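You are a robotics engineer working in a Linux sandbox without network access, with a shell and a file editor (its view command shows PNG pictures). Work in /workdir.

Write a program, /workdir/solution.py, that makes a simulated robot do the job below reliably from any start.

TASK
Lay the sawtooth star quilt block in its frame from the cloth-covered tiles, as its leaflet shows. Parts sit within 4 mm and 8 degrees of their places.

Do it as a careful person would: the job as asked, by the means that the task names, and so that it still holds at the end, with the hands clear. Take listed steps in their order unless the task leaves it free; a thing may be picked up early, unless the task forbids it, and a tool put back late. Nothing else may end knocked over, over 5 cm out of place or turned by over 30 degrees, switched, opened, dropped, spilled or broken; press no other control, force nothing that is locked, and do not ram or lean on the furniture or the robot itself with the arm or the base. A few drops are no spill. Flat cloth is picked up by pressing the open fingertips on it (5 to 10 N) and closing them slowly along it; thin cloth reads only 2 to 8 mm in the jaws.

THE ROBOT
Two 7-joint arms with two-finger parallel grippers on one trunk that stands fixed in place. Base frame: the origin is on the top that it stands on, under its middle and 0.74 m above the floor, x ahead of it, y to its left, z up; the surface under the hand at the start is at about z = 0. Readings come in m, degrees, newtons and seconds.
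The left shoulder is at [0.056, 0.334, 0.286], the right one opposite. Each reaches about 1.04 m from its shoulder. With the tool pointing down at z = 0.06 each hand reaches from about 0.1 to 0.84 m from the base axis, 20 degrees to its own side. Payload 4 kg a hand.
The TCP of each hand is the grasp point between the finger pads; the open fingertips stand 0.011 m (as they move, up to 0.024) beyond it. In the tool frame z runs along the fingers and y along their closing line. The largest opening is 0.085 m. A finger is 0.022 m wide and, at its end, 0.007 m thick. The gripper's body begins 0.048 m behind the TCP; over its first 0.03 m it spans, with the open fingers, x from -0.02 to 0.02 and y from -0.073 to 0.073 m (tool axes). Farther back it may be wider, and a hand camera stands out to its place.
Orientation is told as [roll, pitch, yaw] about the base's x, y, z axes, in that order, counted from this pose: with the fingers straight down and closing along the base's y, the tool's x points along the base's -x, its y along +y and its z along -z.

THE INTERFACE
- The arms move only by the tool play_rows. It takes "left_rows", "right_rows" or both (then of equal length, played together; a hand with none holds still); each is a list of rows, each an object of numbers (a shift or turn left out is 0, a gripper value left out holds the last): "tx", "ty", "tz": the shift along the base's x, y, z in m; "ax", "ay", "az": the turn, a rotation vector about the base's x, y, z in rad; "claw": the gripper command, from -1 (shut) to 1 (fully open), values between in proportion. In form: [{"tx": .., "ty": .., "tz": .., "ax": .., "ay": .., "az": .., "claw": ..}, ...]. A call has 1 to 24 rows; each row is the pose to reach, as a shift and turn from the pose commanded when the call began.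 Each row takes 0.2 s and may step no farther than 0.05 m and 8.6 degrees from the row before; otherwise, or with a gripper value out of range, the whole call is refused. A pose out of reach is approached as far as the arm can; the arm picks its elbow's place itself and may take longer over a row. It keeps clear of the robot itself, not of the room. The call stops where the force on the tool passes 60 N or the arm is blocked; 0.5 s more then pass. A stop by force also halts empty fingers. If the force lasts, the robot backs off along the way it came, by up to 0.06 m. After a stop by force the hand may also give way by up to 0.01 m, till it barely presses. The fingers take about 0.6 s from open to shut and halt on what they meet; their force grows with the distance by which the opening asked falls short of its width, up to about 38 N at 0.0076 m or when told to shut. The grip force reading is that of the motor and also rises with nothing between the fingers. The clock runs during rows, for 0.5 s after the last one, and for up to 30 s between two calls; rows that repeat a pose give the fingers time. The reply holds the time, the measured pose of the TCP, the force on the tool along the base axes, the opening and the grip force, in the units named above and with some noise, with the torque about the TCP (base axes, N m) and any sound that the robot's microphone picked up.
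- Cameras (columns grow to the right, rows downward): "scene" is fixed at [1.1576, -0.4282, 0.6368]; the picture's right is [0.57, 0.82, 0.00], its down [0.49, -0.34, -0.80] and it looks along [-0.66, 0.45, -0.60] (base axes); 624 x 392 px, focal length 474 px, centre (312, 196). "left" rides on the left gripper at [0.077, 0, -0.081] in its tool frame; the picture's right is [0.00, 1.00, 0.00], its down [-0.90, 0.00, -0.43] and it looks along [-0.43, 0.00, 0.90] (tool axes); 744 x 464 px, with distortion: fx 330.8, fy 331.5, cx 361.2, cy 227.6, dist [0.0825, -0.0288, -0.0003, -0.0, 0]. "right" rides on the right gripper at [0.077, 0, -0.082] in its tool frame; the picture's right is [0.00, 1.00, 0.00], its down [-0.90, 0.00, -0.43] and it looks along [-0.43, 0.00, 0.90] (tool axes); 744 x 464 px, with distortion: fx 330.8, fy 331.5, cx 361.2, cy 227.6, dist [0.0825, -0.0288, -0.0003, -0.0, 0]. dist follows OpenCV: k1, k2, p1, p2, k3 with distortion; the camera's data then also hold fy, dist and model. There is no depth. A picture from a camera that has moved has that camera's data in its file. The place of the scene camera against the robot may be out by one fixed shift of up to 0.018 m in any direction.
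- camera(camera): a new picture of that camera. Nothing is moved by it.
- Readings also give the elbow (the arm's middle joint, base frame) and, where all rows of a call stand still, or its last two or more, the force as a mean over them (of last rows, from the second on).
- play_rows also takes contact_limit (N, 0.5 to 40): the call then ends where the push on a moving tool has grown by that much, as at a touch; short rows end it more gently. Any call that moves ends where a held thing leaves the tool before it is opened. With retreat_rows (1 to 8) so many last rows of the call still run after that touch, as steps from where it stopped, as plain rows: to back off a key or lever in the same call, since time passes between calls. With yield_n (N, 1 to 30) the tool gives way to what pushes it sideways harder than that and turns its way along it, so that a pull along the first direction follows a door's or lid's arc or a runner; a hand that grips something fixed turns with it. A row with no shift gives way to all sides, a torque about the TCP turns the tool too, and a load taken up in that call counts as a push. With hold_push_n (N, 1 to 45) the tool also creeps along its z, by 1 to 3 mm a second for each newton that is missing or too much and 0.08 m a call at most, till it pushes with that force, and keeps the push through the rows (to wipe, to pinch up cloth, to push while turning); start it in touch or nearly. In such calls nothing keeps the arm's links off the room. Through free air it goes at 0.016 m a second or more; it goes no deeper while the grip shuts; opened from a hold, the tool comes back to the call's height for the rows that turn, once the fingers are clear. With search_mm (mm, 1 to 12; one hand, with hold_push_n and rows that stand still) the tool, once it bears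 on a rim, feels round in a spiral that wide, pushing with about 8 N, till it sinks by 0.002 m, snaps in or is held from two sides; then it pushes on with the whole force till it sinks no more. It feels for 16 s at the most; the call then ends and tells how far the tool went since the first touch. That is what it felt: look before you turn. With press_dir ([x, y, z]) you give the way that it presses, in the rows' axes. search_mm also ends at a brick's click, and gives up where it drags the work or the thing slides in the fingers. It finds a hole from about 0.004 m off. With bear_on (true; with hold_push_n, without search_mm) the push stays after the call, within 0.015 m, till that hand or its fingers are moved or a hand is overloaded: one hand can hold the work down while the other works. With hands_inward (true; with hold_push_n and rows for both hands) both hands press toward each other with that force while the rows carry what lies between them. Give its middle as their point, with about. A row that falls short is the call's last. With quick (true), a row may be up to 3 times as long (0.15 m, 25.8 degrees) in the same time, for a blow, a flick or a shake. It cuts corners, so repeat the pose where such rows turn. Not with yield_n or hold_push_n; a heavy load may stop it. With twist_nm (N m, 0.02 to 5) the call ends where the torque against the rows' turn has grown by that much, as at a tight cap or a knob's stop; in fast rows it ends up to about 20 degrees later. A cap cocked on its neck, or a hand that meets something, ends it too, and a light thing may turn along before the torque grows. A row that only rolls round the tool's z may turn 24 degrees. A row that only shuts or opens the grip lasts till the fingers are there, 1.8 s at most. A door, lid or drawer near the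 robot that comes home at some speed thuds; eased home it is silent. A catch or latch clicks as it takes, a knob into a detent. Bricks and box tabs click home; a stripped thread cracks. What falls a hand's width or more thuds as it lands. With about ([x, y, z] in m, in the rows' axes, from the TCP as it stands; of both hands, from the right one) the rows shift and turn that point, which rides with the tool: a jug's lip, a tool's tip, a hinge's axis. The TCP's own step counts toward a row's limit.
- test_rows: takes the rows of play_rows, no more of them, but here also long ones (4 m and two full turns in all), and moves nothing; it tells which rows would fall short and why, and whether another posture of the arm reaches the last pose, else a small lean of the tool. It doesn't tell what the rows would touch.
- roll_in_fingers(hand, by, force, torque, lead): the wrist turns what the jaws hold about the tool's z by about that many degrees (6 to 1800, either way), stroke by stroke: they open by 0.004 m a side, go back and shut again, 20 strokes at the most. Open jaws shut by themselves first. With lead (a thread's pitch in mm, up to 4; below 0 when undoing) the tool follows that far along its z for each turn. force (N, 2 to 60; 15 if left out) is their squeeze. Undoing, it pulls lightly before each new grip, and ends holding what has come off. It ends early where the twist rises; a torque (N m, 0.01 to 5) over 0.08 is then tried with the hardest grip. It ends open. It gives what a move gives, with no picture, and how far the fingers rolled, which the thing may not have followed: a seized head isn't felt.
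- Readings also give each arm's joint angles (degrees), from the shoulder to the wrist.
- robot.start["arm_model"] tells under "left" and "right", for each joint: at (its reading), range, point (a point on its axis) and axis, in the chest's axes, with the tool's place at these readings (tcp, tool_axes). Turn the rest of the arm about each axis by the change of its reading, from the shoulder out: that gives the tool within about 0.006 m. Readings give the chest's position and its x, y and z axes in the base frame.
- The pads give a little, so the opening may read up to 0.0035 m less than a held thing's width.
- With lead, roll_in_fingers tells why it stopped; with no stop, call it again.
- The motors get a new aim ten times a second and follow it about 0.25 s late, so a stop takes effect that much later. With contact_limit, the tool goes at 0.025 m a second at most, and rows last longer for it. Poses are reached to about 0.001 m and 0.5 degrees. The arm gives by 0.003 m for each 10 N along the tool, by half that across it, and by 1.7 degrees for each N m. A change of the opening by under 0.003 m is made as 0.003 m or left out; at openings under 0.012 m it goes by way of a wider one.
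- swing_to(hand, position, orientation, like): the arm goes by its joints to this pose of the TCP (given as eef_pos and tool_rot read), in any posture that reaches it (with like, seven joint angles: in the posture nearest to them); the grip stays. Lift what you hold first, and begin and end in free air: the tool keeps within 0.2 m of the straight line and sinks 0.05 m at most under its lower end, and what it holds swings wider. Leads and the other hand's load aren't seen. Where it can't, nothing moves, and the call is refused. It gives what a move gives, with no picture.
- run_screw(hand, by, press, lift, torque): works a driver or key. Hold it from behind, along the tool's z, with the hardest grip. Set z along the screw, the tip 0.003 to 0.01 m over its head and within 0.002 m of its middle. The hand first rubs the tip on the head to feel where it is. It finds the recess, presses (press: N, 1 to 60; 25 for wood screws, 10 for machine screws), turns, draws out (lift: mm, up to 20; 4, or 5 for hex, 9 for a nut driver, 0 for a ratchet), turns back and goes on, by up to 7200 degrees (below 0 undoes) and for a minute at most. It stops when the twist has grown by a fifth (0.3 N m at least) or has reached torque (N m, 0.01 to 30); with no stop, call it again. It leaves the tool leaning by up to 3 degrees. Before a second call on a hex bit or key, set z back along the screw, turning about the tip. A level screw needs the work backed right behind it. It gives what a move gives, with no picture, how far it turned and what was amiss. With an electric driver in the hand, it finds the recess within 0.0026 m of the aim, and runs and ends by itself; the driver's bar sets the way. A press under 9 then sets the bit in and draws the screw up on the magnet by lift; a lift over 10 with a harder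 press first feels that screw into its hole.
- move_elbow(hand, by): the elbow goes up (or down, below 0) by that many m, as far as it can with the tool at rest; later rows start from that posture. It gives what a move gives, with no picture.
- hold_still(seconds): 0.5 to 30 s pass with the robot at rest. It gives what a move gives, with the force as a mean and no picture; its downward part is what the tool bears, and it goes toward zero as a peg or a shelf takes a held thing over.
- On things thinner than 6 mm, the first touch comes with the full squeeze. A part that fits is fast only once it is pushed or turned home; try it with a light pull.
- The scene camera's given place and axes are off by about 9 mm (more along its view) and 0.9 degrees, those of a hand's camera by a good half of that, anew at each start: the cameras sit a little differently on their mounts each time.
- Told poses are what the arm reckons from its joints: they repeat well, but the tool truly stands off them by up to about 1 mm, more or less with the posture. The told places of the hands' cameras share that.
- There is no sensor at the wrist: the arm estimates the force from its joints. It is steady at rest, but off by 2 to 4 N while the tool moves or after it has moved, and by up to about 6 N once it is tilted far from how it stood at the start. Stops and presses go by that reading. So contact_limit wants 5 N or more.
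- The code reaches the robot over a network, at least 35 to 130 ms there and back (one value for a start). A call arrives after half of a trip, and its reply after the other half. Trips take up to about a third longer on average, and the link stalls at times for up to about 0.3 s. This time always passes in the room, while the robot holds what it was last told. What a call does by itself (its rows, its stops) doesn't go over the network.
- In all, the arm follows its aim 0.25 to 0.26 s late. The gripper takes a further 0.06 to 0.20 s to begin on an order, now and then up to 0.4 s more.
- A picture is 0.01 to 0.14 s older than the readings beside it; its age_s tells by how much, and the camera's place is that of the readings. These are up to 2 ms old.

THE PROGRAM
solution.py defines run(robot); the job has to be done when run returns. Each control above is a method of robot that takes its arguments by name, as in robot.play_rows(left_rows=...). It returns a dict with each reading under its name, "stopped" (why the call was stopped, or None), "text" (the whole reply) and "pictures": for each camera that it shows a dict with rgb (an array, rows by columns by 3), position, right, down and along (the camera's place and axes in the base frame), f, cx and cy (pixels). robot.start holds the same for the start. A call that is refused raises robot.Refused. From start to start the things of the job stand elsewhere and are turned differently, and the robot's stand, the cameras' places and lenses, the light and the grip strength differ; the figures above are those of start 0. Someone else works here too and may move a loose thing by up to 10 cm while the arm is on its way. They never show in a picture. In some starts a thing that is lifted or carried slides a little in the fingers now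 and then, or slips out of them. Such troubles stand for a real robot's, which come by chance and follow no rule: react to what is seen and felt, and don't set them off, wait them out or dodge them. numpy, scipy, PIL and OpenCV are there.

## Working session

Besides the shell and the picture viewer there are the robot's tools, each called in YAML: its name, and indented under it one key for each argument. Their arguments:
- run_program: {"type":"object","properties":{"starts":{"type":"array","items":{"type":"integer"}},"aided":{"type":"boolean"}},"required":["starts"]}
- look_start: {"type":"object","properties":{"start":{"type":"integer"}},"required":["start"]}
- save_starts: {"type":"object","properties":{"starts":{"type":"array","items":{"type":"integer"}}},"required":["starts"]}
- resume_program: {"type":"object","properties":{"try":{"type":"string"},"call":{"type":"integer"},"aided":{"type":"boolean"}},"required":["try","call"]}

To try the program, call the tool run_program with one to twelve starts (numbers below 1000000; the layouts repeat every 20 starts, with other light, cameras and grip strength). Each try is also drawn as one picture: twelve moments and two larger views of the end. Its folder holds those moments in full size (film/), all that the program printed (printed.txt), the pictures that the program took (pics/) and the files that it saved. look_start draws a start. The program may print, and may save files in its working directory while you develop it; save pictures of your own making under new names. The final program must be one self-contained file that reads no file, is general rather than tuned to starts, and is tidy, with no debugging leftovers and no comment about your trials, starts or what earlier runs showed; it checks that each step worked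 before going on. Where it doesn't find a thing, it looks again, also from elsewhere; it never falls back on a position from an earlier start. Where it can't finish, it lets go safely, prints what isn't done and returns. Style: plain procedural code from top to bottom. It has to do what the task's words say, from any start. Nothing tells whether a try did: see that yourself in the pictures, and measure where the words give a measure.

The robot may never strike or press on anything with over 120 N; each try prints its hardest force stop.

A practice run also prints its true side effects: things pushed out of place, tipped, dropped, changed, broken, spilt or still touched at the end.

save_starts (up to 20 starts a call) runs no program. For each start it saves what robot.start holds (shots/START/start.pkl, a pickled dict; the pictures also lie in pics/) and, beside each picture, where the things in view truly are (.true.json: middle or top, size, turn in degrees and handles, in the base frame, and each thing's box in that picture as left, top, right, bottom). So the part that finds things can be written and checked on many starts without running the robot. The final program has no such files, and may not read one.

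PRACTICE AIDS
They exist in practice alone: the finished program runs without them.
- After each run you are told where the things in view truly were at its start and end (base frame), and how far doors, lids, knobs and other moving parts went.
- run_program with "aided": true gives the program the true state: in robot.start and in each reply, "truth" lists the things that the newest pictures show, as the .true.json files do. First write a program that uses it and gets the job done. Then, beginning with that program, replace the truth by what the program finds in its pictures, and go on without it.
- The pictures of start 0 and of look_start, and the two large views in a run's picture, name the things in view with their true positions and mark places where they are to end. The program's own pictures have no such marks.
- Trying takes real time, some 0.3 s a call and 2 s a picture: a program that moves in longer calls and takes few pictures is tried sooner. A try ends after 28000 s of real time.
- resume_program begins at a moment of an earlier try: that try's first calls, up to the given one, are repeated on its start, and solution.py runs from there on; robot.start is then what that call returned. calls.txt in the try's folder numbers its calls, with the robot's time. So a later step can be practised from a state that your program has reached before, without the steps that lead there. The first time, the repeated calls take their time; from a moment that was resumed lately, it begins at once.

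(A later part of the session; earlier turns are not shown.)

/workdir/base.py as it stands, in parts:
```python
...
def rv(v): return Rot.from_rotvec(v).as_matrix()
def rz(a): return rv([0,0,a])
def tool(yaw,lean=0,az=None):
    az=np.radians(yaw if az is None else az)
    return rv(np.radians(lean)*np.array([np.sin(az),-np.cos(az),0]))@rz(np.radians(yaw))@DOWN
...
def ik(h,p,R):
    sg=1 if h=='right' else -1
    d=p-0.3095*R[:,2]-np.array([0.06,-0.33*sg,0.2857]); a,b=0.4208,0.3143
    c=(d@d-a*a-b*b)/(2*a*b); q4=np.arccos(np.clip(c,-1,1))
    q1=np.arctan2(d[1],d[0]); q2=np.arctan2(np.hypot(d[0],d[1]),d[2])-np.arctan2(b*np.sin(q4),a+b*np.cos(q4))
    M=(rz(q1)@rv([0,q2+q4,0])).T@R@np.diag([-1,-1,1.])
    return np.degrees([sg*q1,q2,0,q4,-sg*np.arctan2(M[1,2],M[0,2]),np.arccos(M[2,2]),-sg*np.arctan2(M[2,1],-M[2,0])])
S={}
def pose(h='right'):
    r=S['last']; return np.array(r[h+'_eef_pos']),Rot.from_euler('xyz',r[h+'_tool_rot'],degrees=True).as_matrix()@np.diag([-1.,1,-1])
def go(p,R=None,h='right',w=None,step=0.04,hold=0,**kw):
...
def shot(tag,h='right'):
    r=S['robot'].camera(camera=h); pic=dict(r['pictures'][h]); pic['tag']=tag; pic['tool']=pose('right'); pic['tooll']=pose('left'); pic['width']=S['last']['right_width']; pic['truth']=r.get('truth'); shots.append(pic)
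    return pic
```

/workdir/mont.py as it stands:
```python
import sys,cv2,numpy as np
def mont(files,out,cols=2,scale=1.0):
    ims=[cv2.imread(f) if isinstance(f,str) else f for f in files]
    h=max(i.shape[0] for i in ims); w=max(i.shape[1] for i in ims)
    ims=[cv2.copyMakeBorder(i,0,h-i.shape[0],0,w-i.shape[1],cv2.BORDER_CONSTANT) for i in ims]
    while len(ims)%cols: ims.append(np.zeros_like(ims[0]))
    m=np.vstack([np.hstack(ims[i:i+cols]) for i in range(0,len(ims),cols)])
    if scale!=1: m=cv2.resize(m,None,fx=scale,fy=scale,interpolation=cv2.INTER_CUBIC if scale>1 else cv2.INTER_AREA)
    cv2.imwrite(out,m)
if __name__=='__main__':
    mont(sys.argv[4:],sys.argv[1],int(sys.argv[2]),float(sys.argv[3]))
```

View /workdir/v/a.png

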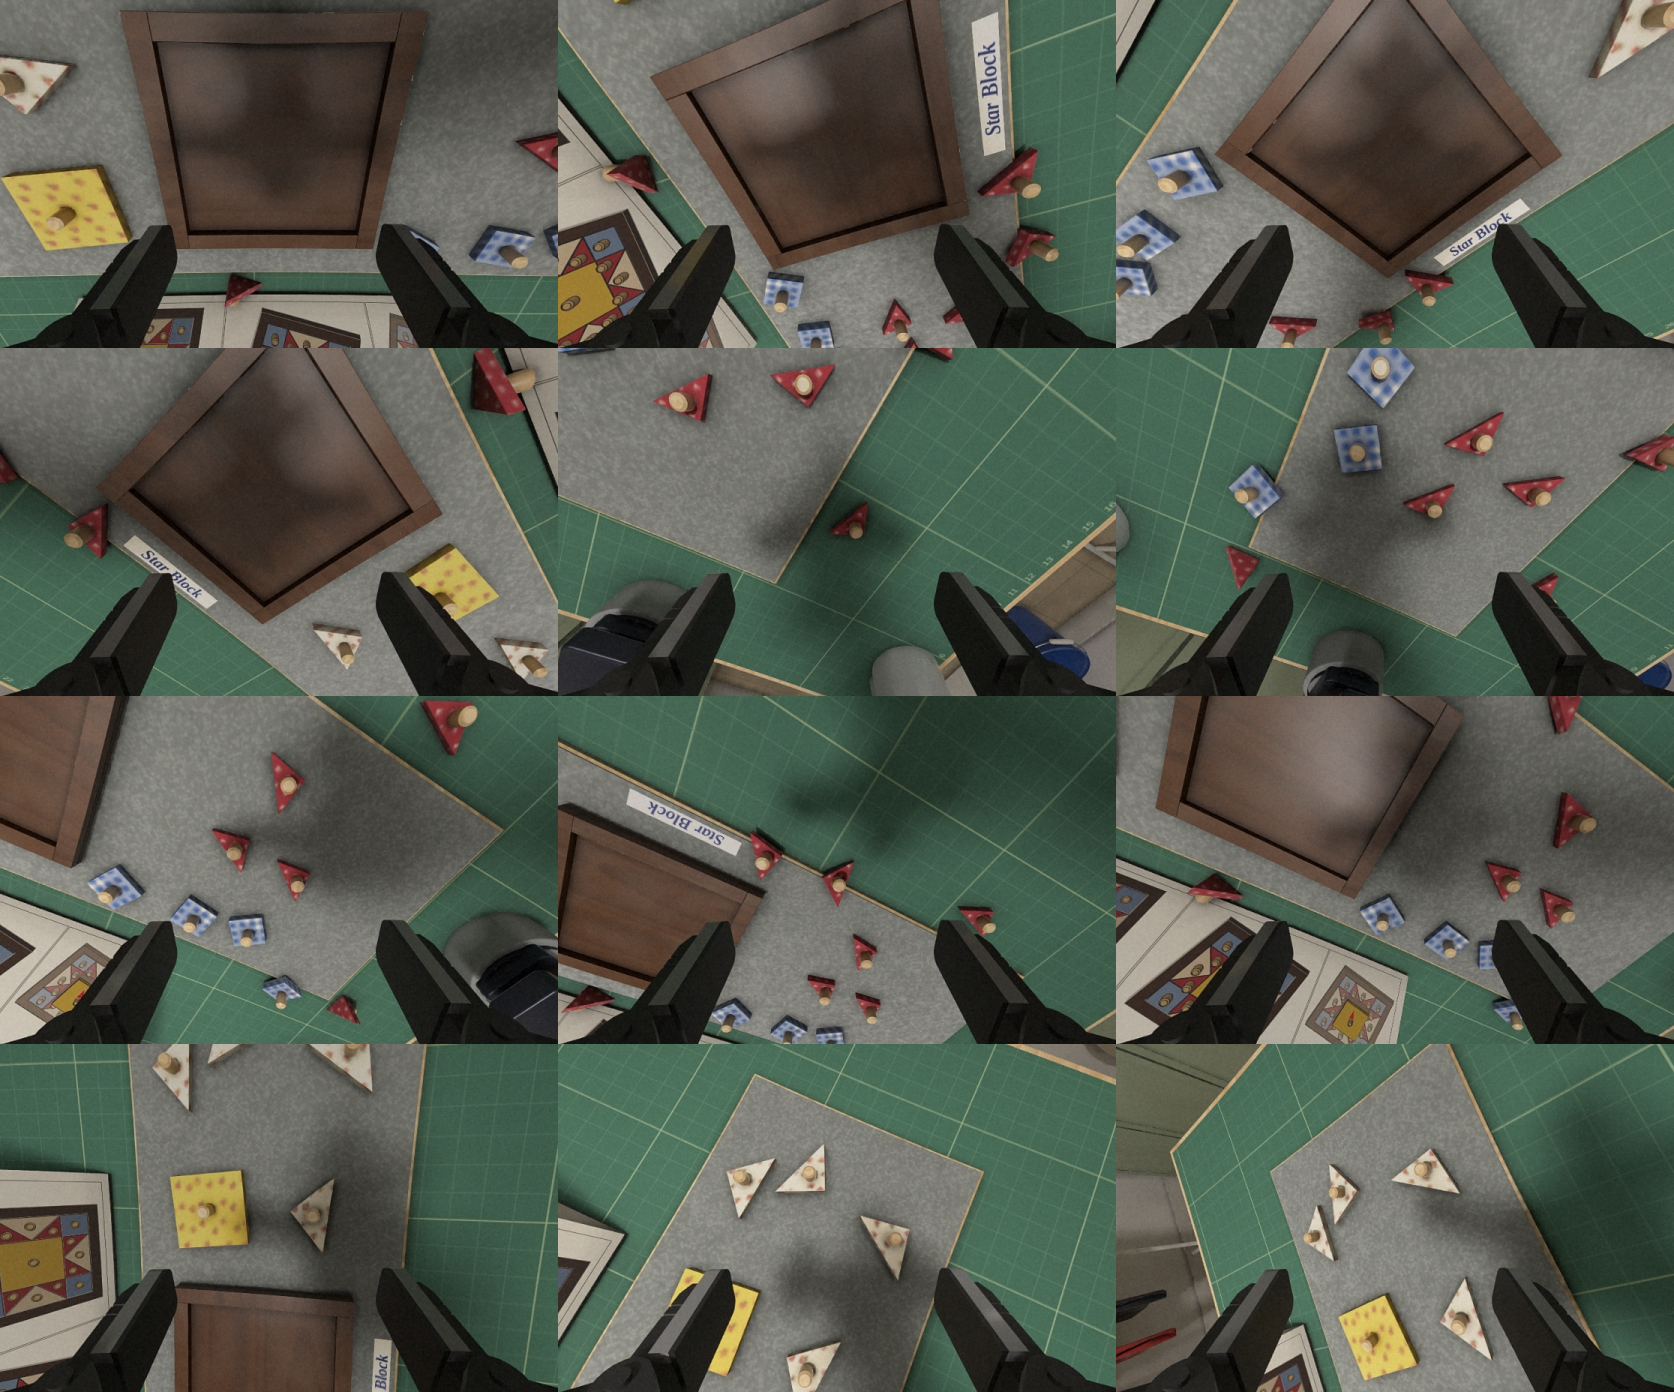

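View /workdir/v/b.png

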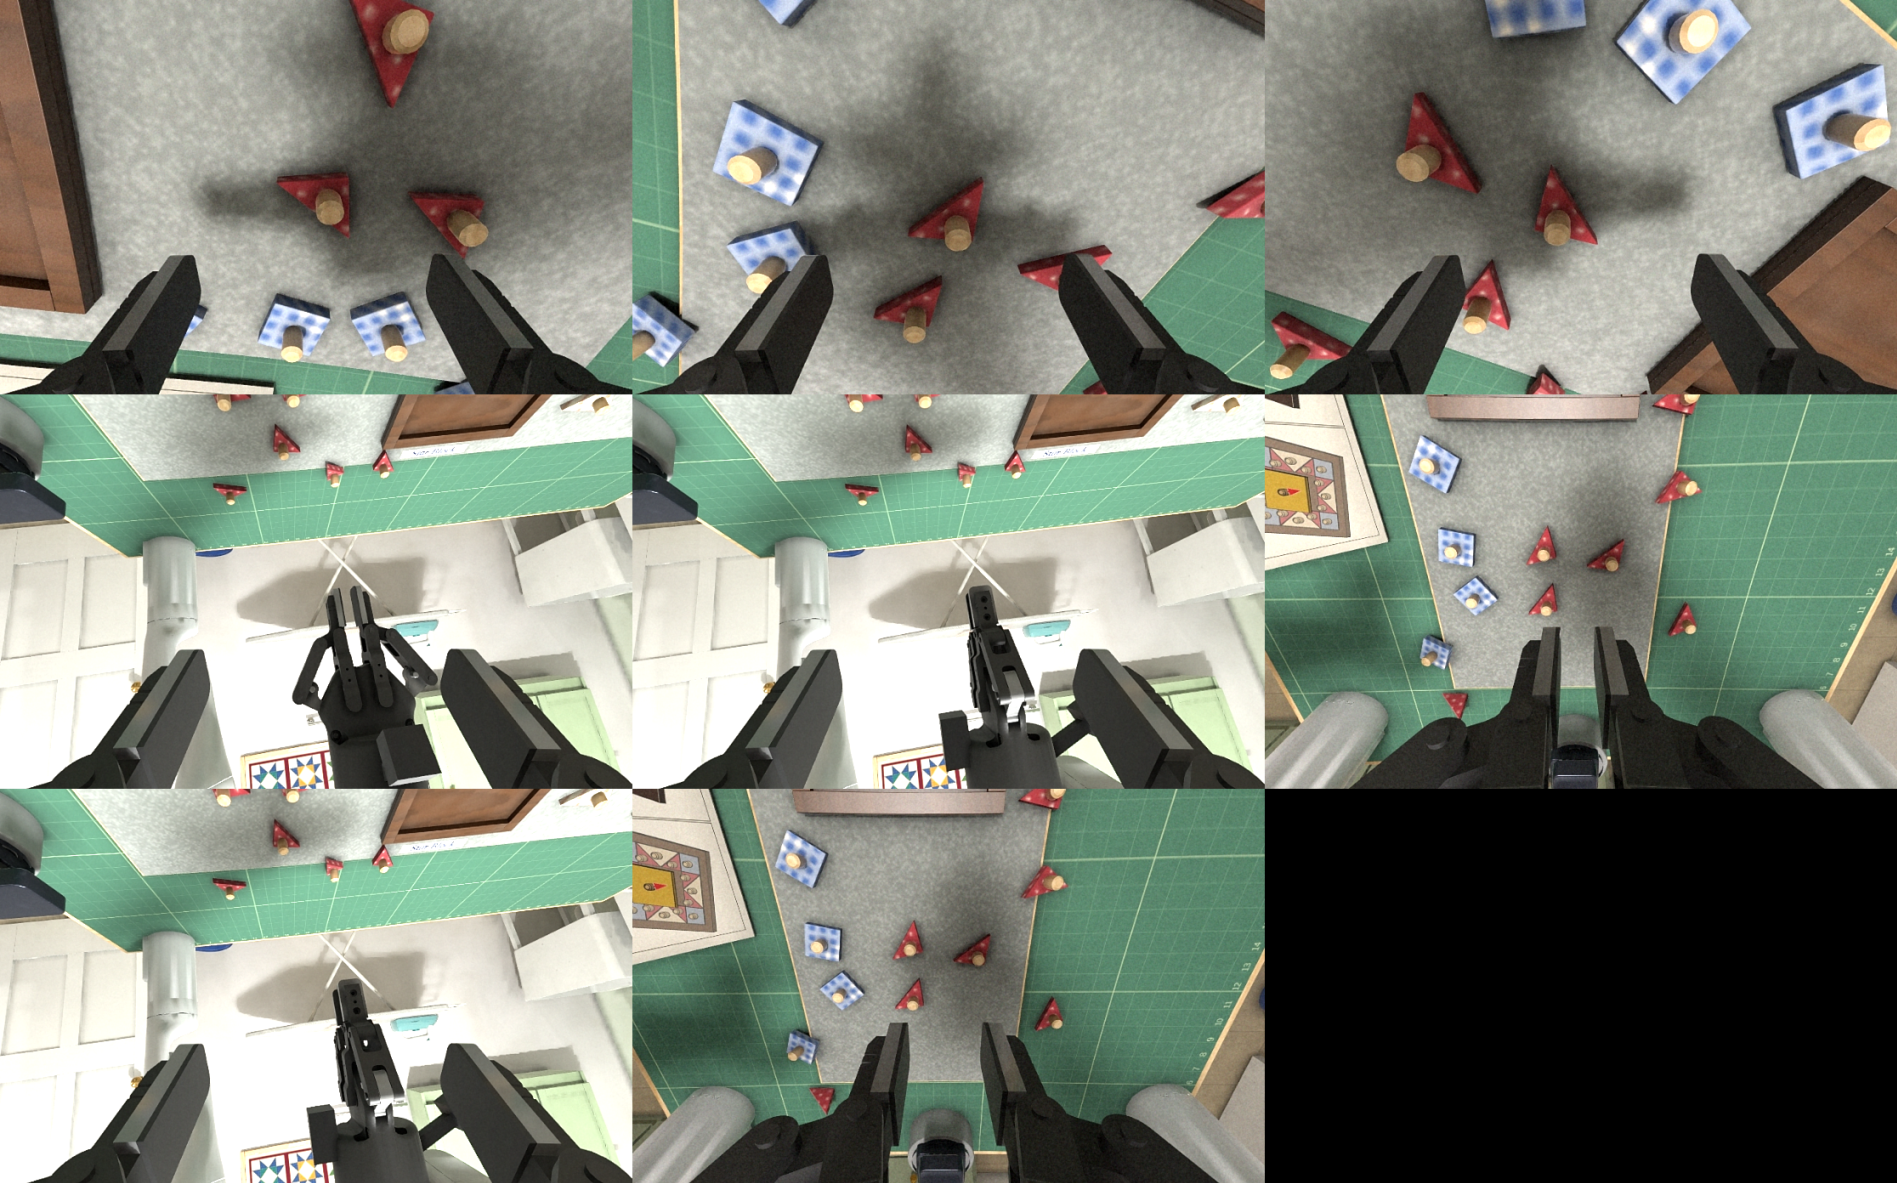

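```bash
cd /workdir; cat > dim.py <<'EOF'
import sys,pickle,numpy as np,cv2
from scipy.optimize import least_squares
from base import rv,rz
from mont import mont
shots=pickle.load(open(sys.argv[1],'rb'))
shots=[s for s in shots if not s['tag'].startswith('grip')]
D=dict(fo=92.5,fi=77,fh=15,ff=7,h=8,kh=26,kr=7,kc=1.5,blue=18.5,yel=37.5,rl=36.5,ra=12,cl=37,cb=13,f=1.,cx=0.,cy=0.,k1=0.)
def proj(s,cam,X,D):
    R=np.c_[s['right'],s['down'],s['along']]; C=s['position']+R@cam[:3]*1e-3; R=R@rv(cam[3:6]*1e-2)
    c=(X-C)@R; u=c[:,:2]/np.maximum(c[:,2:],.01); r2=np.minimum((u*u).sum(1),2)[:,None]; d=s['dist']
    v=u*(1+(d[0]+D['k1']*.01)*r2+d[1]*r2*r2)+np.c_[2*d[2]*u[:,0]*u[:,1],d[2]*(r2[:,0]+2*u[:,1]**2)]
    return v*[s['f'],s['fy']]*D['f']+[s['cx']+D['cx'],s['cy']+D['cy']],C
def poly(k,D):
    sq=np.array([[-1,-1],[1,-1],[1,1],[-1,1.]])
    if k=='blue': return sq*D['blue']
    if k=='yel': return sq*D['yel']
    if k=='red': return np.array([[0,0],[D['rl'],0],[0,D['rl']]])-D['ra']
    if k=='cream': return np.array([[-D['cl'],0],[D['cl'],0],[0,D['cl']]])-[0,D['cb']]
def model(k,D,eye):
    X=[];T=[];L=[];V=[]
    def line(a,b,n,lab,vis):
        t=np.linspace(.1,.9,n)[:,None]; X.append(a+(b-a)*t); T.append(np.tile((b-a)/np.linalg.norm(b-a),(n,1))); L.extend([lab]*n); V.extend([vis]*n)
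    if k=='frame':
        sq=np.array([[-1,-1],[1,-1],[1,1],[-1,1.]])
        for i in range(4):
            a,b=sq[i],sq[(i+1)%4]; n=(a+b)/2
            line(np.r_[a*D['fo'],D['fh']],np.r_[b*D['fo'],D['fh']],30,'fo',True)
            line(np.r_[a*D['fi'],D['fh']],np.r_[b*D['fi'],D['fh']],30,'fi',eye[:2]@n<D['fi']-30)
            line(np.r_[a*D['fi'],D['ff']],np.r_[b*D['fi'],D['ff']],30,'ff',eye[:2]@n<D['fi']-70)
            line(np.r_[a*D['fo'],0],np.r_[b*D['fo'],0],30,'fb',eye[:2]@n>D['fo']+50)
    else:
        P=poly(k,D)
        for i in range(len(P)):
            a,b=P[i],P[(i+1)%len(P)]; n=np.array([b[1]-a[1],a[0]-b[0]]); n/=np.linalg.norm(n)
            line(np.r_[a,D['h']],np.r_[b,D['h']],10,'top',True)
            line(np.r_[a,0],np.r_[b,0],10,'bot',(eye[:2]-a)@n>50)
        e=np.arctan2(eye[1],eye[0]); 
        for sg in (-1,1):
            a=e+sg*np.arccos(min(1,D['kr']/np.hypot(*eye[:2]))); q=D['kr']*np.array([np.cos(a),np.sin(a)])
            line(np.r_[q,D['h']+2],np.r_[q,D['kh']-3],5,'ks',np.hypot(*eye[:2])>50)
        a=e+np.arange(16)*np.pi/8; c=np.c_[np.cos(a),np.sin(a)]
        X.append(np.c_[c*D['kr'],np.full(16,D['kh']-D['kc'])]);T.append(np.c_[-c[:,1],c[:,0],np.zeros(16)]);L.extend(['kr']*16);V.extend([True]*16)
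    X=np.vstack(X);V=np.array(V);L=np.array(L)
    if k!='frame':
        t=np.clip((np.linspace(D['h'],D['kh'],8)[None]-X[:,2:])/(eye[2]-X[:,2:]),0,1)
        q=X[:,None,:2]+t[...,None]*(eye[:2]-X[:,None,:2])
        V&=~((np.linalg.norm(q,axis=2).min(1)<D['kr']+1.5)&np.isin(L,['top','bot']))
    return X,np.vstack(T),L,V
names={'block frame':'frame','large square tile':'yel','small square tile':'blue','small triangle tile':'red','large triangle tile':'cream'}
objs=[]
for t in shots[0]['truth']+shots[5]['truth']+shots[10]['truth']:
    if t['tilt']==0 and t['name'] in names and not any(o[2]==t['centre'] for o in objs):
        k=names[t['name']]; a=np.radians(t['yaw']); off={'red':[12-18.5,12-18.5,0],'cream':[0,13-18.5,0]}.get(k,[0,0,0])
        p=np.array(t['centre'])*1e3+rz(a)@off
        objs.append([k,np.r_[p[:2],a*30],t['centre'],t['foot_top_z'][0]*1e3,t['yaw']])
def world(o,x,X): return (X@rz(x[2]/30).T+np.r_[x[:2],o[3]])*1e-3
cam=np.zeros(6); per=np.zeros((len(shots),6))
imgs=[cv2.GaussianBlur(s['rgb'].astype(np.float32),(0,0),.6) for s in shots]
def measure(R,only=None):
    M=[]
    for i,s in enumerate(shots):
        for j,o in enumerate(objs):
            if only and o[0] not in only: continue
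            _,C=proj(s,cam+per[i],np.zeros((1,3)),D); eye=rz(o[1][2]/30).T@(C*1e3-np.r_[o[1][:2],o[3]])
            if np.linalg.norm(eye)>330: continue
            X,T,L,V=model(o[0],D,eye); u,_=proj(s,cam+per[i],world(o,o[1],X),D); t=proj(s,cam+per[i],world(o,o[1],X+T*.1),D)[0]-u
            t/=np.linalg.norm(t,axis=1)[:,None]+1e-9; n=np.c_[-t[:,1],t[:,0]]
            V=V&(u[:,0]>10)&(u[:,0]<734)&(u[:,1]>10)&(u[:,1]<(290 if s['width']>.05 else 260))
            if V.sum()<10: continue
            st=np.arange(-R-1,R+1.01,.25)
            pr=0
            for k in (-1.5,-.5,.5,1.5):
                g=(u[:,None]+n[:,None]*st[None,:,None]+k*t[:,None]).astype(np.float32); pr=pr+cv2.remap(imgs[i],g[...,0],g[...,1],cv2.INTER_CUBIC)/4
            g=np.linalg.norm(pr[:,8:]-pr[:,:-8],axis=2); gw=g*np.exp(-.5*(st[4:-4]/R)**2); b=gw.argmax(1); ok=V&(b>1)&(b<g.shape[1]-2)&(g.max(1)>12)
            b=np.clip(b,2,g.shape[1]-3); r=np.arange(len(b)); a0,a1,a2=g[r,b-2],g[r,b],g[r,b+2]
            d=st[4:-4][b]+.5*np.clip(.5*(a0-a2)/np.minimum(a0-2*a1+a2,-1e-6),-1,1)
            M.append((i,j,eye,ok,u+n*d[:,None],n,L))
    return M
def solve(M,free,usep,sc):
    global cam,per
    def unpack(x):
        d=dict(D); d.update(zip(free,x[6:6+len(free)])); k=6+len(free)
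        return x[:6],d,x[k:k+3*len(objs)].reshape(-1,3),(x[k+3*len(objs):].reshape(-1,6) if usep else per)
    def res(x,det=False):
        c,d,O,P=unpack(x); out=[];labs=[]
        for i,j,eye,ok,q,n,L in M:
            X=model(objs[j][0],d,eye)[0][ok] if free else cache[(i,j)]
            out.append(((proj(shots[i],c+P[i],world(objs[j],O[j],X),d)[0]-q[ok])*n[ok]).sum(1)); labs+= [objs[j][0]+l for l in L[ok]]
        if det: return np.concatenate(out),np.array(labs)
        return np.concatenate(out+[(P*[1,1,1,3,3,3]).ravel()*.7,(O-O0).ravel()*1e-3])
    cache={(i,j):model(objs[j][0],D,eye)[0][ok] for i,j,eye,ok,q,n,L in M}
    O0=np.array([o[1] for o in objs])
    x=np.r_[cam,[D[k] for k in free],O0.ravel(),per.ravel() if usep else []]
    r=res(x); J=np.array([(res(x+1e-3*np.eye(len(x))[k])-r)/1e-3 for k in range(len(x))]).T
    dx=np.zeros(len(x))
    for it in range(15):
        w=1/(1+((r+J@dx)/sc)**2); w[len(r)-per.size-O0.size:]=1; dx=-np.linalg.solve((J.T*w)@J+1e-6*np.eye(len(x)),(J.T*w)@r)
    x=x+dx
    cam,d,O,per=unpack(x); D.update(d)
    for o,v in zip(objs,O): o[1]=v
    r,l=res(x,True); print('cam',cam,'med',np.median(abs(r)),'inl',np.mean(abs(r)<1),len(r))
    return r,l
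for R in (14,8,4): solve(measure(R,['frame']),[],False,R/3)
for R in (8,5,4): solve(measure(R),[],False,R/3)
geo=['fo','fi','ff','h','kh','kr','kc','blue','yel','rl','ra','cl','cb']; geo.remove('kh')
for R in (3,2.5): solve(measure(R),geo,False,.7); print({k:round(float(v),2) for k,v in D.items()})
for R in (2,2): r,l=solve(measure(R),geo,True,.4); print({k:round(float(v),2) for k,v in D.items()})
print({str(k):round(float(np.median(abs(r[l==k]))),2) for k in set(l)}); print('per',np.abs(per).max(0))
for o in objs: print(o[0],o[1][:2],round(np.degrees(o[1][2]/30),1),o[2],o[4])
out=[]
for i in (1,13):
    im=cv2.resize(np.clip(shots[i]['rgb'][...,::-1]*1.5,0,255).astype(np.uint8),None,fx=2,fy=2,interpolation=cv2.INTER_CUBIC)
    for m in measure(2):
        if m[0]==i:
            X,T,L,V=model(objs[m[1]][0],D,m[2]); u=proj(shots[i],cam+per[i],world(objs[m[1]],objs[m[1]][1],X[V]),D)[0]
            for q in u: cv2.circle(im,(int(q[0]*2+1),int(q[1]*2+1)),1,(0,255,0),-1)
    out.append(im[:620,:1200])
mont(out,'v/a.png',1)
r,l=solve(measure(2),geo+['f','cx','cy','k1'],True,.4); print({k:round(float(v),4) for k,v in D.items()})
EOF
time python3 dim.py runs/003_start0/x_shots.pkl
```

```text
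cam [ 0.9548  9.6185 13.1692  4.2285 -0.7505  0.0175] med 1.4819770170719448 inl 0.346045197740113 708
cam [-2.3954  2.3665 12.0484  0.8349  0.5495  0.2206] med 0.6337918193862018 inl 0.6895522388059702 1005
cam [-2.2819  1.5305 11.9053  0.3483  0.4986  0.3226] med 0.28803406099248285 inl 0.8996865203761756 957Traceback (most recent call last):
  File "/workdir/dim.py", line 104, in <module>
    for R in (8,5,4): solve(measure(R),[],False,R/3)
                            ~~~~~~~^^^
  File "/workdir/dim.py", line 66, in measure
    X,T,L,V=model(o[0],D,eye); u,_=proj(s,cam+per[i],world(o,o[1],X),D); t=proj(s,cam+per[i],world(o,o[1],X+T*.1),D)[0]-u
            ~~~~~^^^^^^^^^^^^
  File "/workdir/dim.py", line 34, in model
    a,b=P[i],P[(i+1)%len(P)]; n=np.array([b[1]-a[1],a[0]-b[0]]); n/=np.linalg.norm(n)
                                                                 ^^^^^^^^^^^^^^^^^^^^
numpy._core._exceptions._UFuncOutputCastingError: Cannot cast ufunc 'divide' output from dtype('float64') to dtype('int64') with casting rule 'same_kind'

real	0m1.785s
user	0m1.607s
sys	0m0.324s
```

View /workdir/v/a.png

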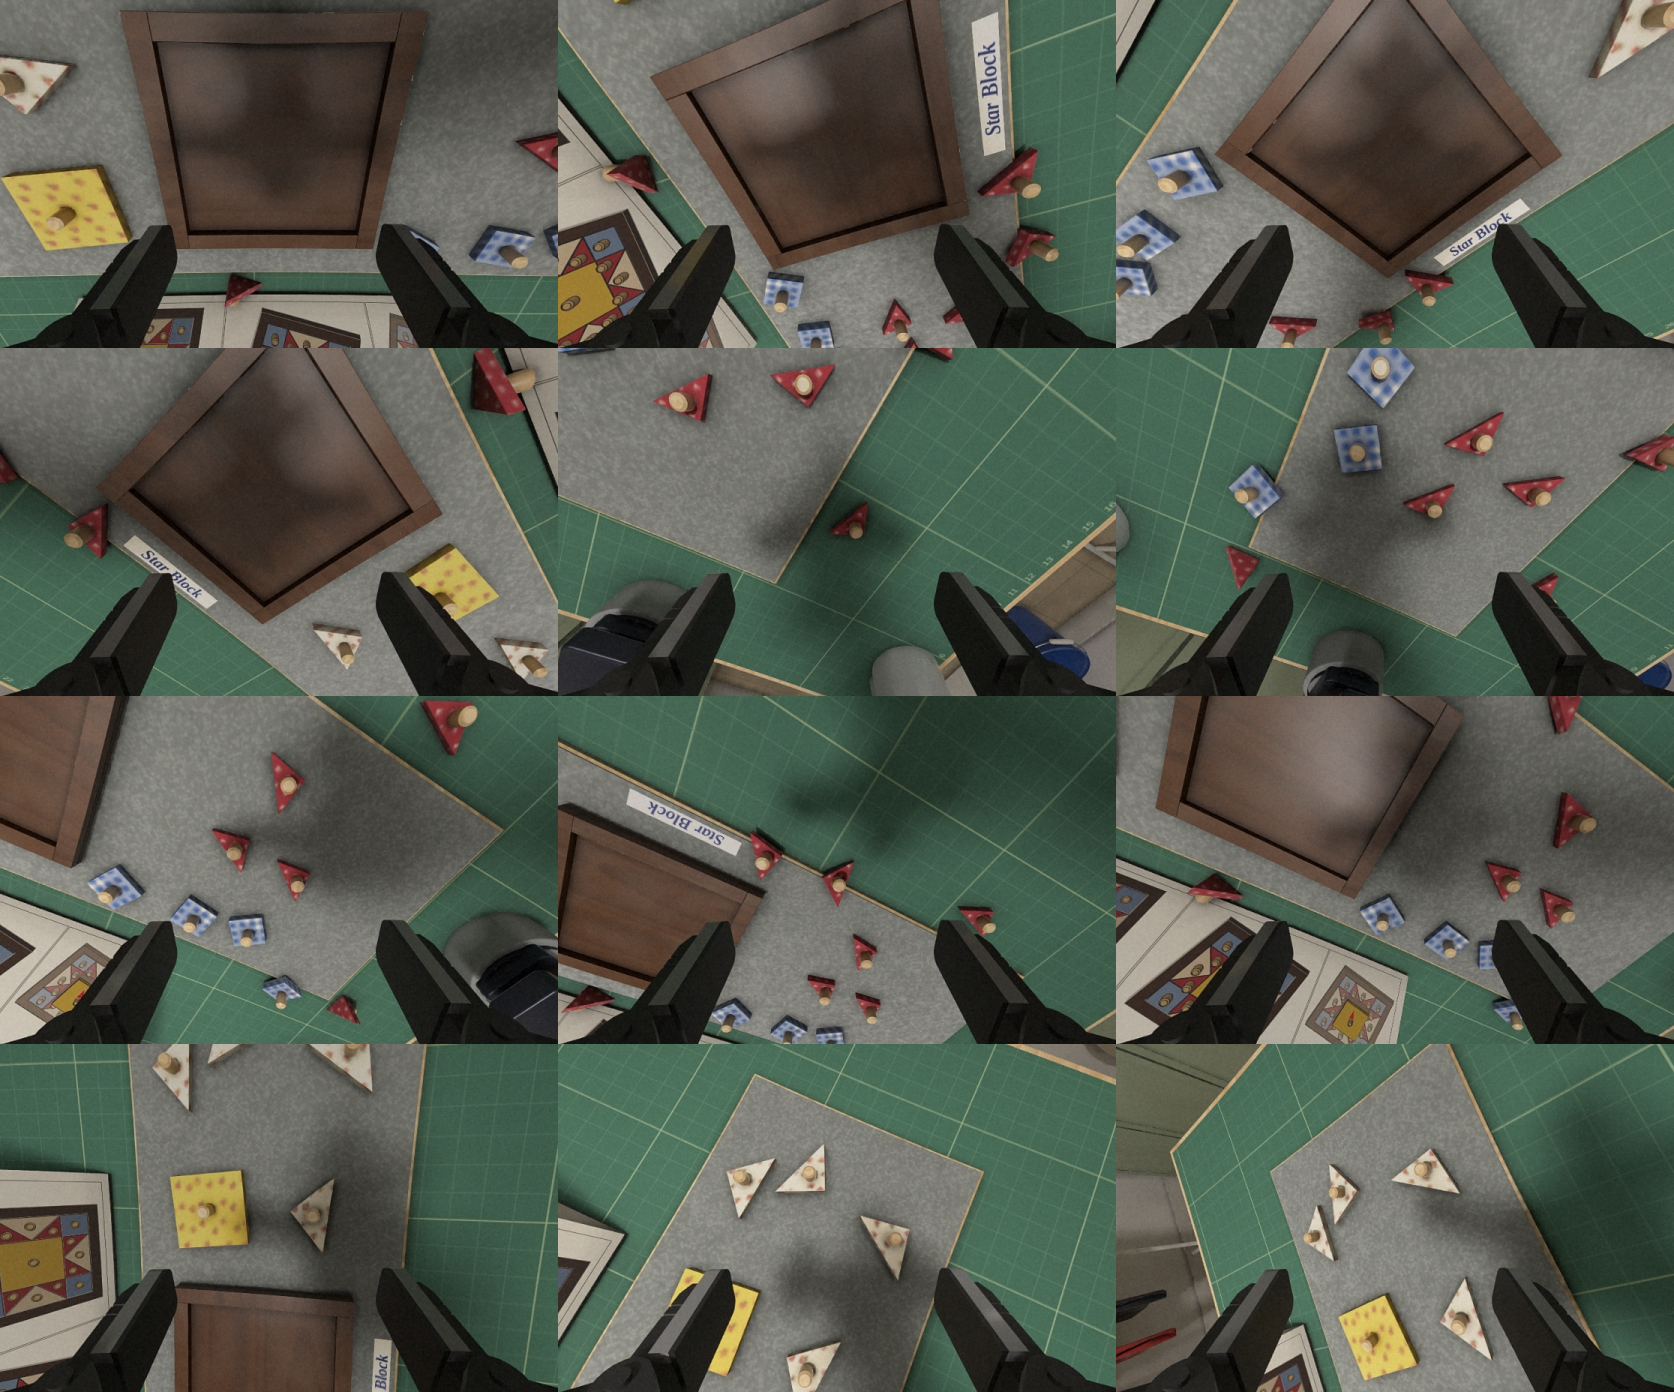

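```bash
cd /workdir; sed -i 's/a\[0\]-b\[0\]\]); n\/=/a[0]-b[0]],float); n\/=/' dim.py; sed -i 's/^for R in (14,8,4): solve/for R in (25,14,8,8,4): solve/' dim.py; time python3 dim.py runs/003_start0/x_shots.pkl
```

```text
cam [-10.4364 -40.938   -5.4608 -13.98     5.1275  -2.9227] med 7.178080343705005 inl 0.09497206703910614 895
cam [ -8.9202 -37.4743  -2.8551 -12.6617   4.4784  -1.5547] med 2.9027525517032937 inl 0.19096509240246407 974
cam [ -9.4677 -36.7517  -3.4561 -12.3963   4.7183  -1.4135] med 2.2191994685815746 inl 0.24856815578465064 873
cam [ -9.1776 -36.7897  -3.4884 -12.4012   4.6128  -1.4388] med 2.1761523748542544 inl 0.24290578887627695 881
cam [-10.2464 -36.9181  -3.6347 -12.561    4.9313  -1.2284] med 1.1833550140185785 inl 0.4318488529014845 741
cam [-10.9819 -35.7592  -3.0309 -12.0114   5.2058  -1.2859] med 2.5447430287716797 inl 0.21283255086071987 2556
cam [-11.9233 -35.9715  -2.8895 -12.1438   5.4864  -1.3838] med 1.6046882096332875 inl 0.33183250787933366 2221
cam [-12.6869 -36.1199  -2.7232 -12.2399   5.6981  -1.4952] med 1.2808433329293325 inl 0.42226487523992323 2084
cam [-12.8433 -36.1616  -2.3922 -12.2487   5.7216  -1.5846] med 0.95018338234784 inl 0.5188930282064929 1879
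{'fo': 92.35, 'fi': 76.6, 'fh': 15.0, 'ff': 7.4, 'h': 7.88, 'kh': 26.0, 'kr': 7.02, 'kc': 2.65, 'blue': 18.69, 'yel': 38.04, 'rl': 35.95, 'ra': 11.56, 'cl': 37.24, 'cb': 13.37, 'f': 1.0, 'cx': 0.0, 'cy': 0.0, 'k1': 0.0}
cam [-12.9899 -35.862   -2.2754 -12.1323   5.7574  -1.5689] med 0.7940587072538356 inl 0.5743392070484582 1816
{'fo': 92.28, 'fi': 76.22, 'fh': 15.0, 'ff': 7.7, 'h': 7.9, 'kh': 26.0, 'kr': 7.05, 'kc': 2.83, 'blue': 18.74, 'yel': 38.11, 'rl': 35.53, 'ra': 11.29, 'cl': 37.23, 'cb': 13.42, 'f': 1.0, 'cx': 0.0, 'cy': 0.0, 'k1': 0.0}
cam [-13.1956 -34.6822  -2.4757 -11.6356   5.8929  -1.4162] med 0.5699624716135916 inl 0.6678486997635934 1692
{'fo': 92.38, 'fi': 75.8, 'fh': 15.0, 'ff': 7.89, 'h': 8.11, 'kh': 26.0, 'kr': 7.08, 'kc': 2.68, 'blue': 18.85, 'yel': 38.18, 'rl': 34.84, 'ra': 10.85, 'cl': 37.36, 'cb': 13.45, 'f': 1.0, 'cx': 0.0, 'cy': 0.0, 'k1': 0.0}
cam [-13.2825 -34.0843  -2.6004 -11.3613   5.9293  -1.3509] med 0.5842235654387244 inl 0.6819235225955967 1726
{'fo': 92.47, 'fi': 75.54, 'fh': 15.0, 'ff': 8.08, 'h': 8.07, 'kh': 26.0, 'kr': 7.06, 'kc': 2.63, 'blue': 18.93, 'yel': 38.16, 'rl': 34.97, 'ra': 10.86, 'cl': 37.45, 'cb': 13.44, 'f': 1.0, 'cx': 0.0, 'cy': 0.0, 'k1': 0.0}
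{'redkr': 0.64, 'yeltop': 0.56, 'blueks': 1.18, 'creambot': 0.63, 'framefi': 0.68, 'yelbot': 0.6, 'redtop': 0.67, 'framefb': 0.82, 'bluetop': 0.49, 'bluekr': 0.57, 'creamtop': 0.52, 'creamks': 0.7, 'frameff': 0.81, 'redks': 0.84, 'framefo': 0.19, 'yelkr': 1.01, 'bluebot': 0.97, 'yelks': 0.08, 'creamkr': 0.71, 'redbot': 0.45}
per [0.7438 0.9165 0.8799 0.1714 0.1592 0.3029]
frame [541.8106  32.7667] 2.1 [0.54, 0.035, 0.016] 0.0
yel [718.8501  90.3287] 4.8 [0.715, 0.09, 0.021] 6.0
blue [263.8296 116.6115] 36.9 [0.265, 0.119, 0.021] 36.0
cream [717.061  -14.8604] 0.8 [0.715, -0.012, 0.021] -6.0
red [ 225.5931 -146.4801] 31.3 [0.226, -0.135, 0.013] 27.0
cream [860.2348 -40.5023] -121.2 [0.861, -0.043, 0.021] -126.0
red [253.5657  35.9491] 10.0 [0.261, 0.042, 0.021] 7.0
red [ 465.8599 -103.4374] -12.4 [0.472, -0.093, 0.021] -12.0
blue [323.7318 130.5342] -7.3 [0.326, 0.131, 0.021] -11.0
cream [888.7489  62.553 ] 161.8 [0.882, 0.059, 0.021] 161.0
red [324.3596  32.8667] 20.5 [0.329, 0.042, 0.021] 14.0
blue [408.2305 133.6994] 156.8 [0.409, 0.136, 0.021] 148.0
cream [854.2386 121.7488] -6.2 [0.85, 0.126, 0.021] -3.0
cam [-13.823  -33.9299  -3.0825 -10.9457   5.8762  -1.4393] med 0.5870662061231706 inl 0.682548794489093 1742
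{'fo': 92.4729, 'fi': 75.3876, 'fh': 15.0, 'ff': 8.1403, 'h': 8.027, 'kh': 26.0, 'kr': 7.0867, 'kc': 2.7236, 'blue': 18.8769, 'yel': 38.0839, 'rl': 34.7359, 'ra': 10.8134, 'cl': 37.3472, 'cb': 13.4948, 'f': 1.0049, 'cx': -0.996, 'cy': -1.3208, 'k1': 0.0264}
real	0m20.520s
user	0m21.726s
sys	0m0.169s
```

```bash
cd /workdir; sed -i 's/^for R in (25,14,8,8,4): solve/for R in (14,8,4,4): solve/' dim.py; time python3 dim.py runs/003_start0/x_shots.pkl
```

```text
cam [ 0.9548  9.6185 13.1692  4.2285 -0.7505  0.0175] med 1.4819770170719448 inl 0.346045197740113 708
cam [-2.3954  2.3665 12.0484  0.8349  0.5495  0.2206] med 0.6337918193862018 inl 0.6895522388059702 1005
cam [-2.2819  1.5305 11.9053  0.3483  0.4986  0.3226] med 0.28803406099248285 inl 0.8996865203761756 957
cam [-2.2878  1.5241 11.9053  0.3455  0.5013  0.3233] med 0.278124999658107 inl 0.9009384775808134 959
cam [-2.4977  0.9502 12.1131  0.227   0.572   0.3296] med 0.8036120062705497 inl 0.5744470122152525 3029
cam [-2.4191  0.5649 11.9156 -0.0033  0.5348  0.3008] med 0.5487857041647973 inl 0.6865172298427568 2989
cam [-2.3714  0.5228 11.9    -0.0249  0.5155  0.3154] med 0.49333663384353704 inl 0.7192513368983957 2992
cam [-2.3081  0.8669 12.0381  0.0666  0.4978  0.3236] med 0.27577702418579064 inl 0.8959478021978022 2912
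{'fo': 92.41, 'fi': 76.85, 'fh': 15.0, 'ff': 7.34, 'h': 8.9, 'kh': 26.0, 'kr': 6.42, 'kc': 1.65, 'blue': 18.51, 'yel': 37.54, 'rl': 36.15, 'ra': 10.67, 'cl': 36.84, 'cb': 14.8, 'f': 1.0, 'cx': 0.0, 'cy': 0.0, 'k1': 0.0}
cam [-2.3169  0.924  12.0867  0.0853  0.5003  0.3331] med 0.25361301560992217 inl 0.9315436241610738 2980
{'fo': 92.39, 'fi': 76.83, 'fh': 15.0, 'ff': 7.35, 'h': 8.95, 'kh': 26.0, 'kr': 6.41, 'kc': 1.67, 'blue': 18.51, 'yel': 37.58, 'rl': 36.19, 'ra': 10.62, 'cl': 36.87, 'cb': 15.21, 'f': 1.0, 'cx': 0.0, 'cy': 0.0, 'k1': 0.0}
cam [-1.9658  1.0777 12.2179  0.2492  0.386   0.2609] med 0.12167219139617082 inl 0.9409030544488712 3012
{'fo': 92.33, 'fi': 76.76, 'fh': 15.0, 'ff': 7.49, 'h': 8.64, 'kh': 26.0, 'kr': 6.43, 'kc': 2.0, 'blue': 18.52, 'yel': 37.62, 'rl': 36.3, 'ra': 10.65, 'cl': 36.98, 'cb': 15.3, 'f': 1.0, 'cx': 0.0, 'cy': 0.0, 'k1': 0.0}
cam [-1.946   1.0803 12.2553  0.2536  0.3781  0.2557] med 0.11583179786597772 inl 0.9474564926372155 2988
{'fo': 92.32, 'fi': 76.74, 'fh': 15.0, 'ff': 7.49, 'h': 8.61, 'kh': 26.0, 'kr': 6.43, 'kc': 2.03, 'blue': 18.52, 'yel': 37.62, 'rl': 36.3, 'ra': 10.65, 'cl': 36.97, 'cb': 15.28, 'f': 1.0, 'cx': 0.0, 'cy': 0.0, 'k1': 0.0}
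{'yelbot': 0.18, 'framefo': 0.14, 'creambot': 0.59, 'framefb': 0.53, 'bluekr': 0.1, 'creamks': 0.29, 'redbot': 0.16, 'blueks': 0.5, 'redkr': 0.09, 'redks': 0.3, 'bluetop': 0.09, 'framefi': 0.09, 'yelkr': 0.39, 'redtop': 0.11, 'yeltop': 0.07, 'bluebot': 0.21, 'yelks': 0.47, 'frameff': 0.09, 'creamtop': 0.07, 'creamkr': 0.15}
per [0.6194 0.3355 0.3917 0.2201 0.2157 0.272 ]
frame [539.7599  35.2533] 0.0 [0.54, 0.035, 0.016] 0.0
yel [715.0294  90.1538] 6.0 [0.715, 0.09, 0.021] 6.0
blue [264.5299 119.0741] 36.6 [0.265, 0.119, 0.021] 36.0
cream [714.9066 -15.0338] -6.0 [0.715, -0.012, 0.021] -6.0
red [ 222.0777 -145.5062] 27.3 [0.226, -0.135, 0.013] 27.0
cream [858.1341 -41.0807] -126.1 [0.861, -0.043, 0.021] -126.0
red [253.6471  32.984 ] 7.1 [0.261, 0.042, 0.021] 7.0
red [462.9879 -99.0564] -11.9 [0.472, -0.093, 0.021] -12.0
blue [325.6073 131.1517] -11.1 [0.326, 0.131, 0.021] -11.0
cream [883.1935  61.9472] 161.1 [0.882, 0.059, 0.021] 161.0
red [322.6969  33.0168] 14.2 [0.329, 0.042, 0.021] 14.0
blue [408.6297 136.3039] 148.4 [0.409, 0.136, 0.021] 148.0
cream [850.1728 121.9539] -3.1 [0.85, 0.126, 0.021] -3.0
cam [-2.2936  1.0275 11.9349  0.2157  0.3393  0.2603] med 0.11696171413188777 inl 0.9474212993971869 2986
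{'fo': 92.326, 'fi': 76.7439, 'fh': 15.0, 'ff': 7.4842, 'h': 8.6027, 'kh': 26.0, 'kr': 6.4332, 'kc': 2.0227, 'blue': 18.5167, 'yel': 37.6143, 'rl': 36.2807, 'ra': 10.6452, 'cl': 36.955, 'cb': 15.3008, 'f': 1.0021, 'cx': -0.6597, 'cy': 0.0187, 'k1': 0.0104}
real	0m19.894s
user	0m21.073s
sys	0m0.174s
```

View /workdir/v/a.png

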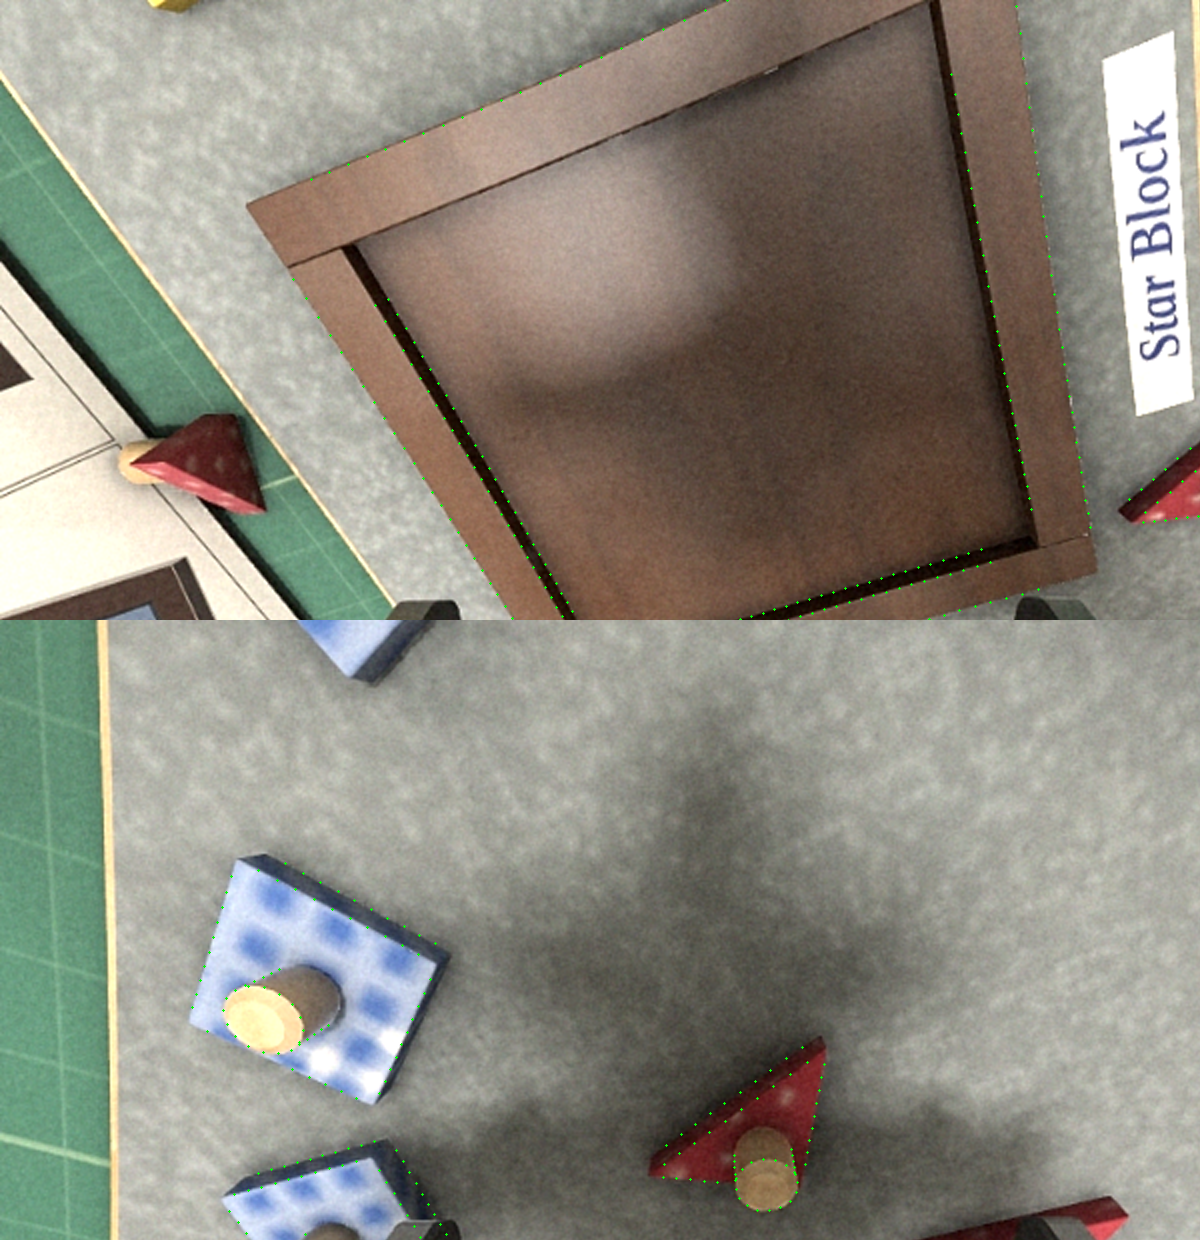

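```bash
cd /workdir; cat base.py > solution.py; cat >> solution.py <<'EOF'
def run(robot):
    S['robot']=robot; S['last']=robot.start
    p,R=pose('left'); go([p[0],p[1],0.40],h='left')
    S['last']=robot.swing_to(hand='left',position=[0.2,0.62,0.38],orientation=[0,0,-120],like=list(ik('left',np.array([0.2,0.62,0.38]),tool(60))))
    go([0.45,-0.2,0.1],tool(20),w=0.013)
    for w in (0.013,0.03):
        go([0.45,-0.2,0.03],w=w,hold=3)
        r=go([0.45,-0.2,0.018],step=0.0015,contact_limit=6); print(r['text'])
        r=S['last']=robot.hold_still(seconds=0.5); print('touch',w,r['right_eef_pos'],r['right_contact_force'])
    go([0.45,-0.2,0.1])
    K=np.array([0.3227,0.033,0])
    go(K+[0,0,0.075],tool(59),w=0.03,hold=2); shot('pre')
    go(K+[0,0,0.042],step=0.01,hold=2); shot('down')
    go(K+[0,0,0.042],w=0.02,hold=2)
    go(K+[0,0,0.042],w=0.0,hold=4); shot('grip')
    go(K+[0,0,0.08],hold=2); shot('lift')
    P=np.array([0.54,0.035,0])
    go(P+[0,0,0.08],tool(0),hold=2); shot('hover')
    go(P+[0,0,0.055],step=0.01,hold=2)
    r=go(P+[0,0,0.044],step=0.001,contact_limit=6)
    r=S['last']=robot.hold_still(seconds=0.5); print('touch',r['right_eef_pos'],r['right_contact_force']); shot('set')
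    p,R=pose(); go(p,w=0.018,hold=4); shot('open')
    go(P+[0,0,0.08],hold=2); shot('after')
    K=np.array([0.8832,0.0619,0.027])
    R=tool(26,45); t=K-R[:,2]*(0.024-0.004)+[0,0,0.003]
    go(t+[-0.03,-0.015,0.07],R,w=0.03,hold=2); shot('farpre')
    go(t+[0,0,0.035],hold=2); go(t,step=0.01,hold=2); shot('fardown')
    go(t,w=0,hold=5); shot('fargrip')
    go(t+[0,0,0.04],hold=2); shot('farlift')
    t2=np.array([0.7,-0.2,t[2]-0.008])
    go(t2+[0,0,0.05],hold=2); shot('far2'); go(t2,step=0.01,hold=2); go(t2,w=0.03,hold=4); go(t2+[0,0,0.05],hold=2); shot('far3')
    for x,y,l in [(0.95,0.06,50),(0.95,0.06,55),(0.95,0.06,60),(0.97,0.06,60),(0.97,0.06,68)]:
        R=tool(24,l); go(np.array([x,y,0.06])-R[:,2]*0.02,R,hold=2)
    go([0.6,-0.1,0.15],tool(20))
    go([0.2,0.3,0.35],tool(90,30,-90),h='left')
    go([0.36,0.0,0.25],tool(180),w=0.02,hold=3)
    go([0.36,0.10,0.30],tool(90,64,-90),h='left',hold=2); shot('gripA','left')
    go([0.36,0.0,0.25],tool(-90),w=0.02,hold=3); shot('gripB','left')
    pickle.dump(shots,open('x_shots.pkl','wb'))
EOF
python3 - <<'EOF'
import re
s=open('/workdir/solution.py').read()
s=s.replace("go([0.36,0.0,0.25],tool(180),w=0.02,hold=3)","go([0.36,-0.02,0.30],tool(0),w=0.02,hold=3)").replace("go([0.36,0.0,0.25],tool(-90),w=0.02,hold=3)","go([0.36,-0.02,0.30],tool(-90),w=0.02,hold=3)").replace("go([0.36,0.10,0.30],tool(90,64,-90)","go([0.36,0.13,0.26],tool(90,64,-90)").replace("go([0.2,0.3,0.35],tool(90,30,-90),h='left')","go([0.25,0.35,0.38],tool(60),h='left')")
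s=s.replace("go([0.36,0.13,0.26],tool(90,64,-90)","go([0.33,0.14,0.38],tool(90,60,-85)")
open('/workdir/solution.py','w').write(s)
EOF
```

```text
(no output)
```

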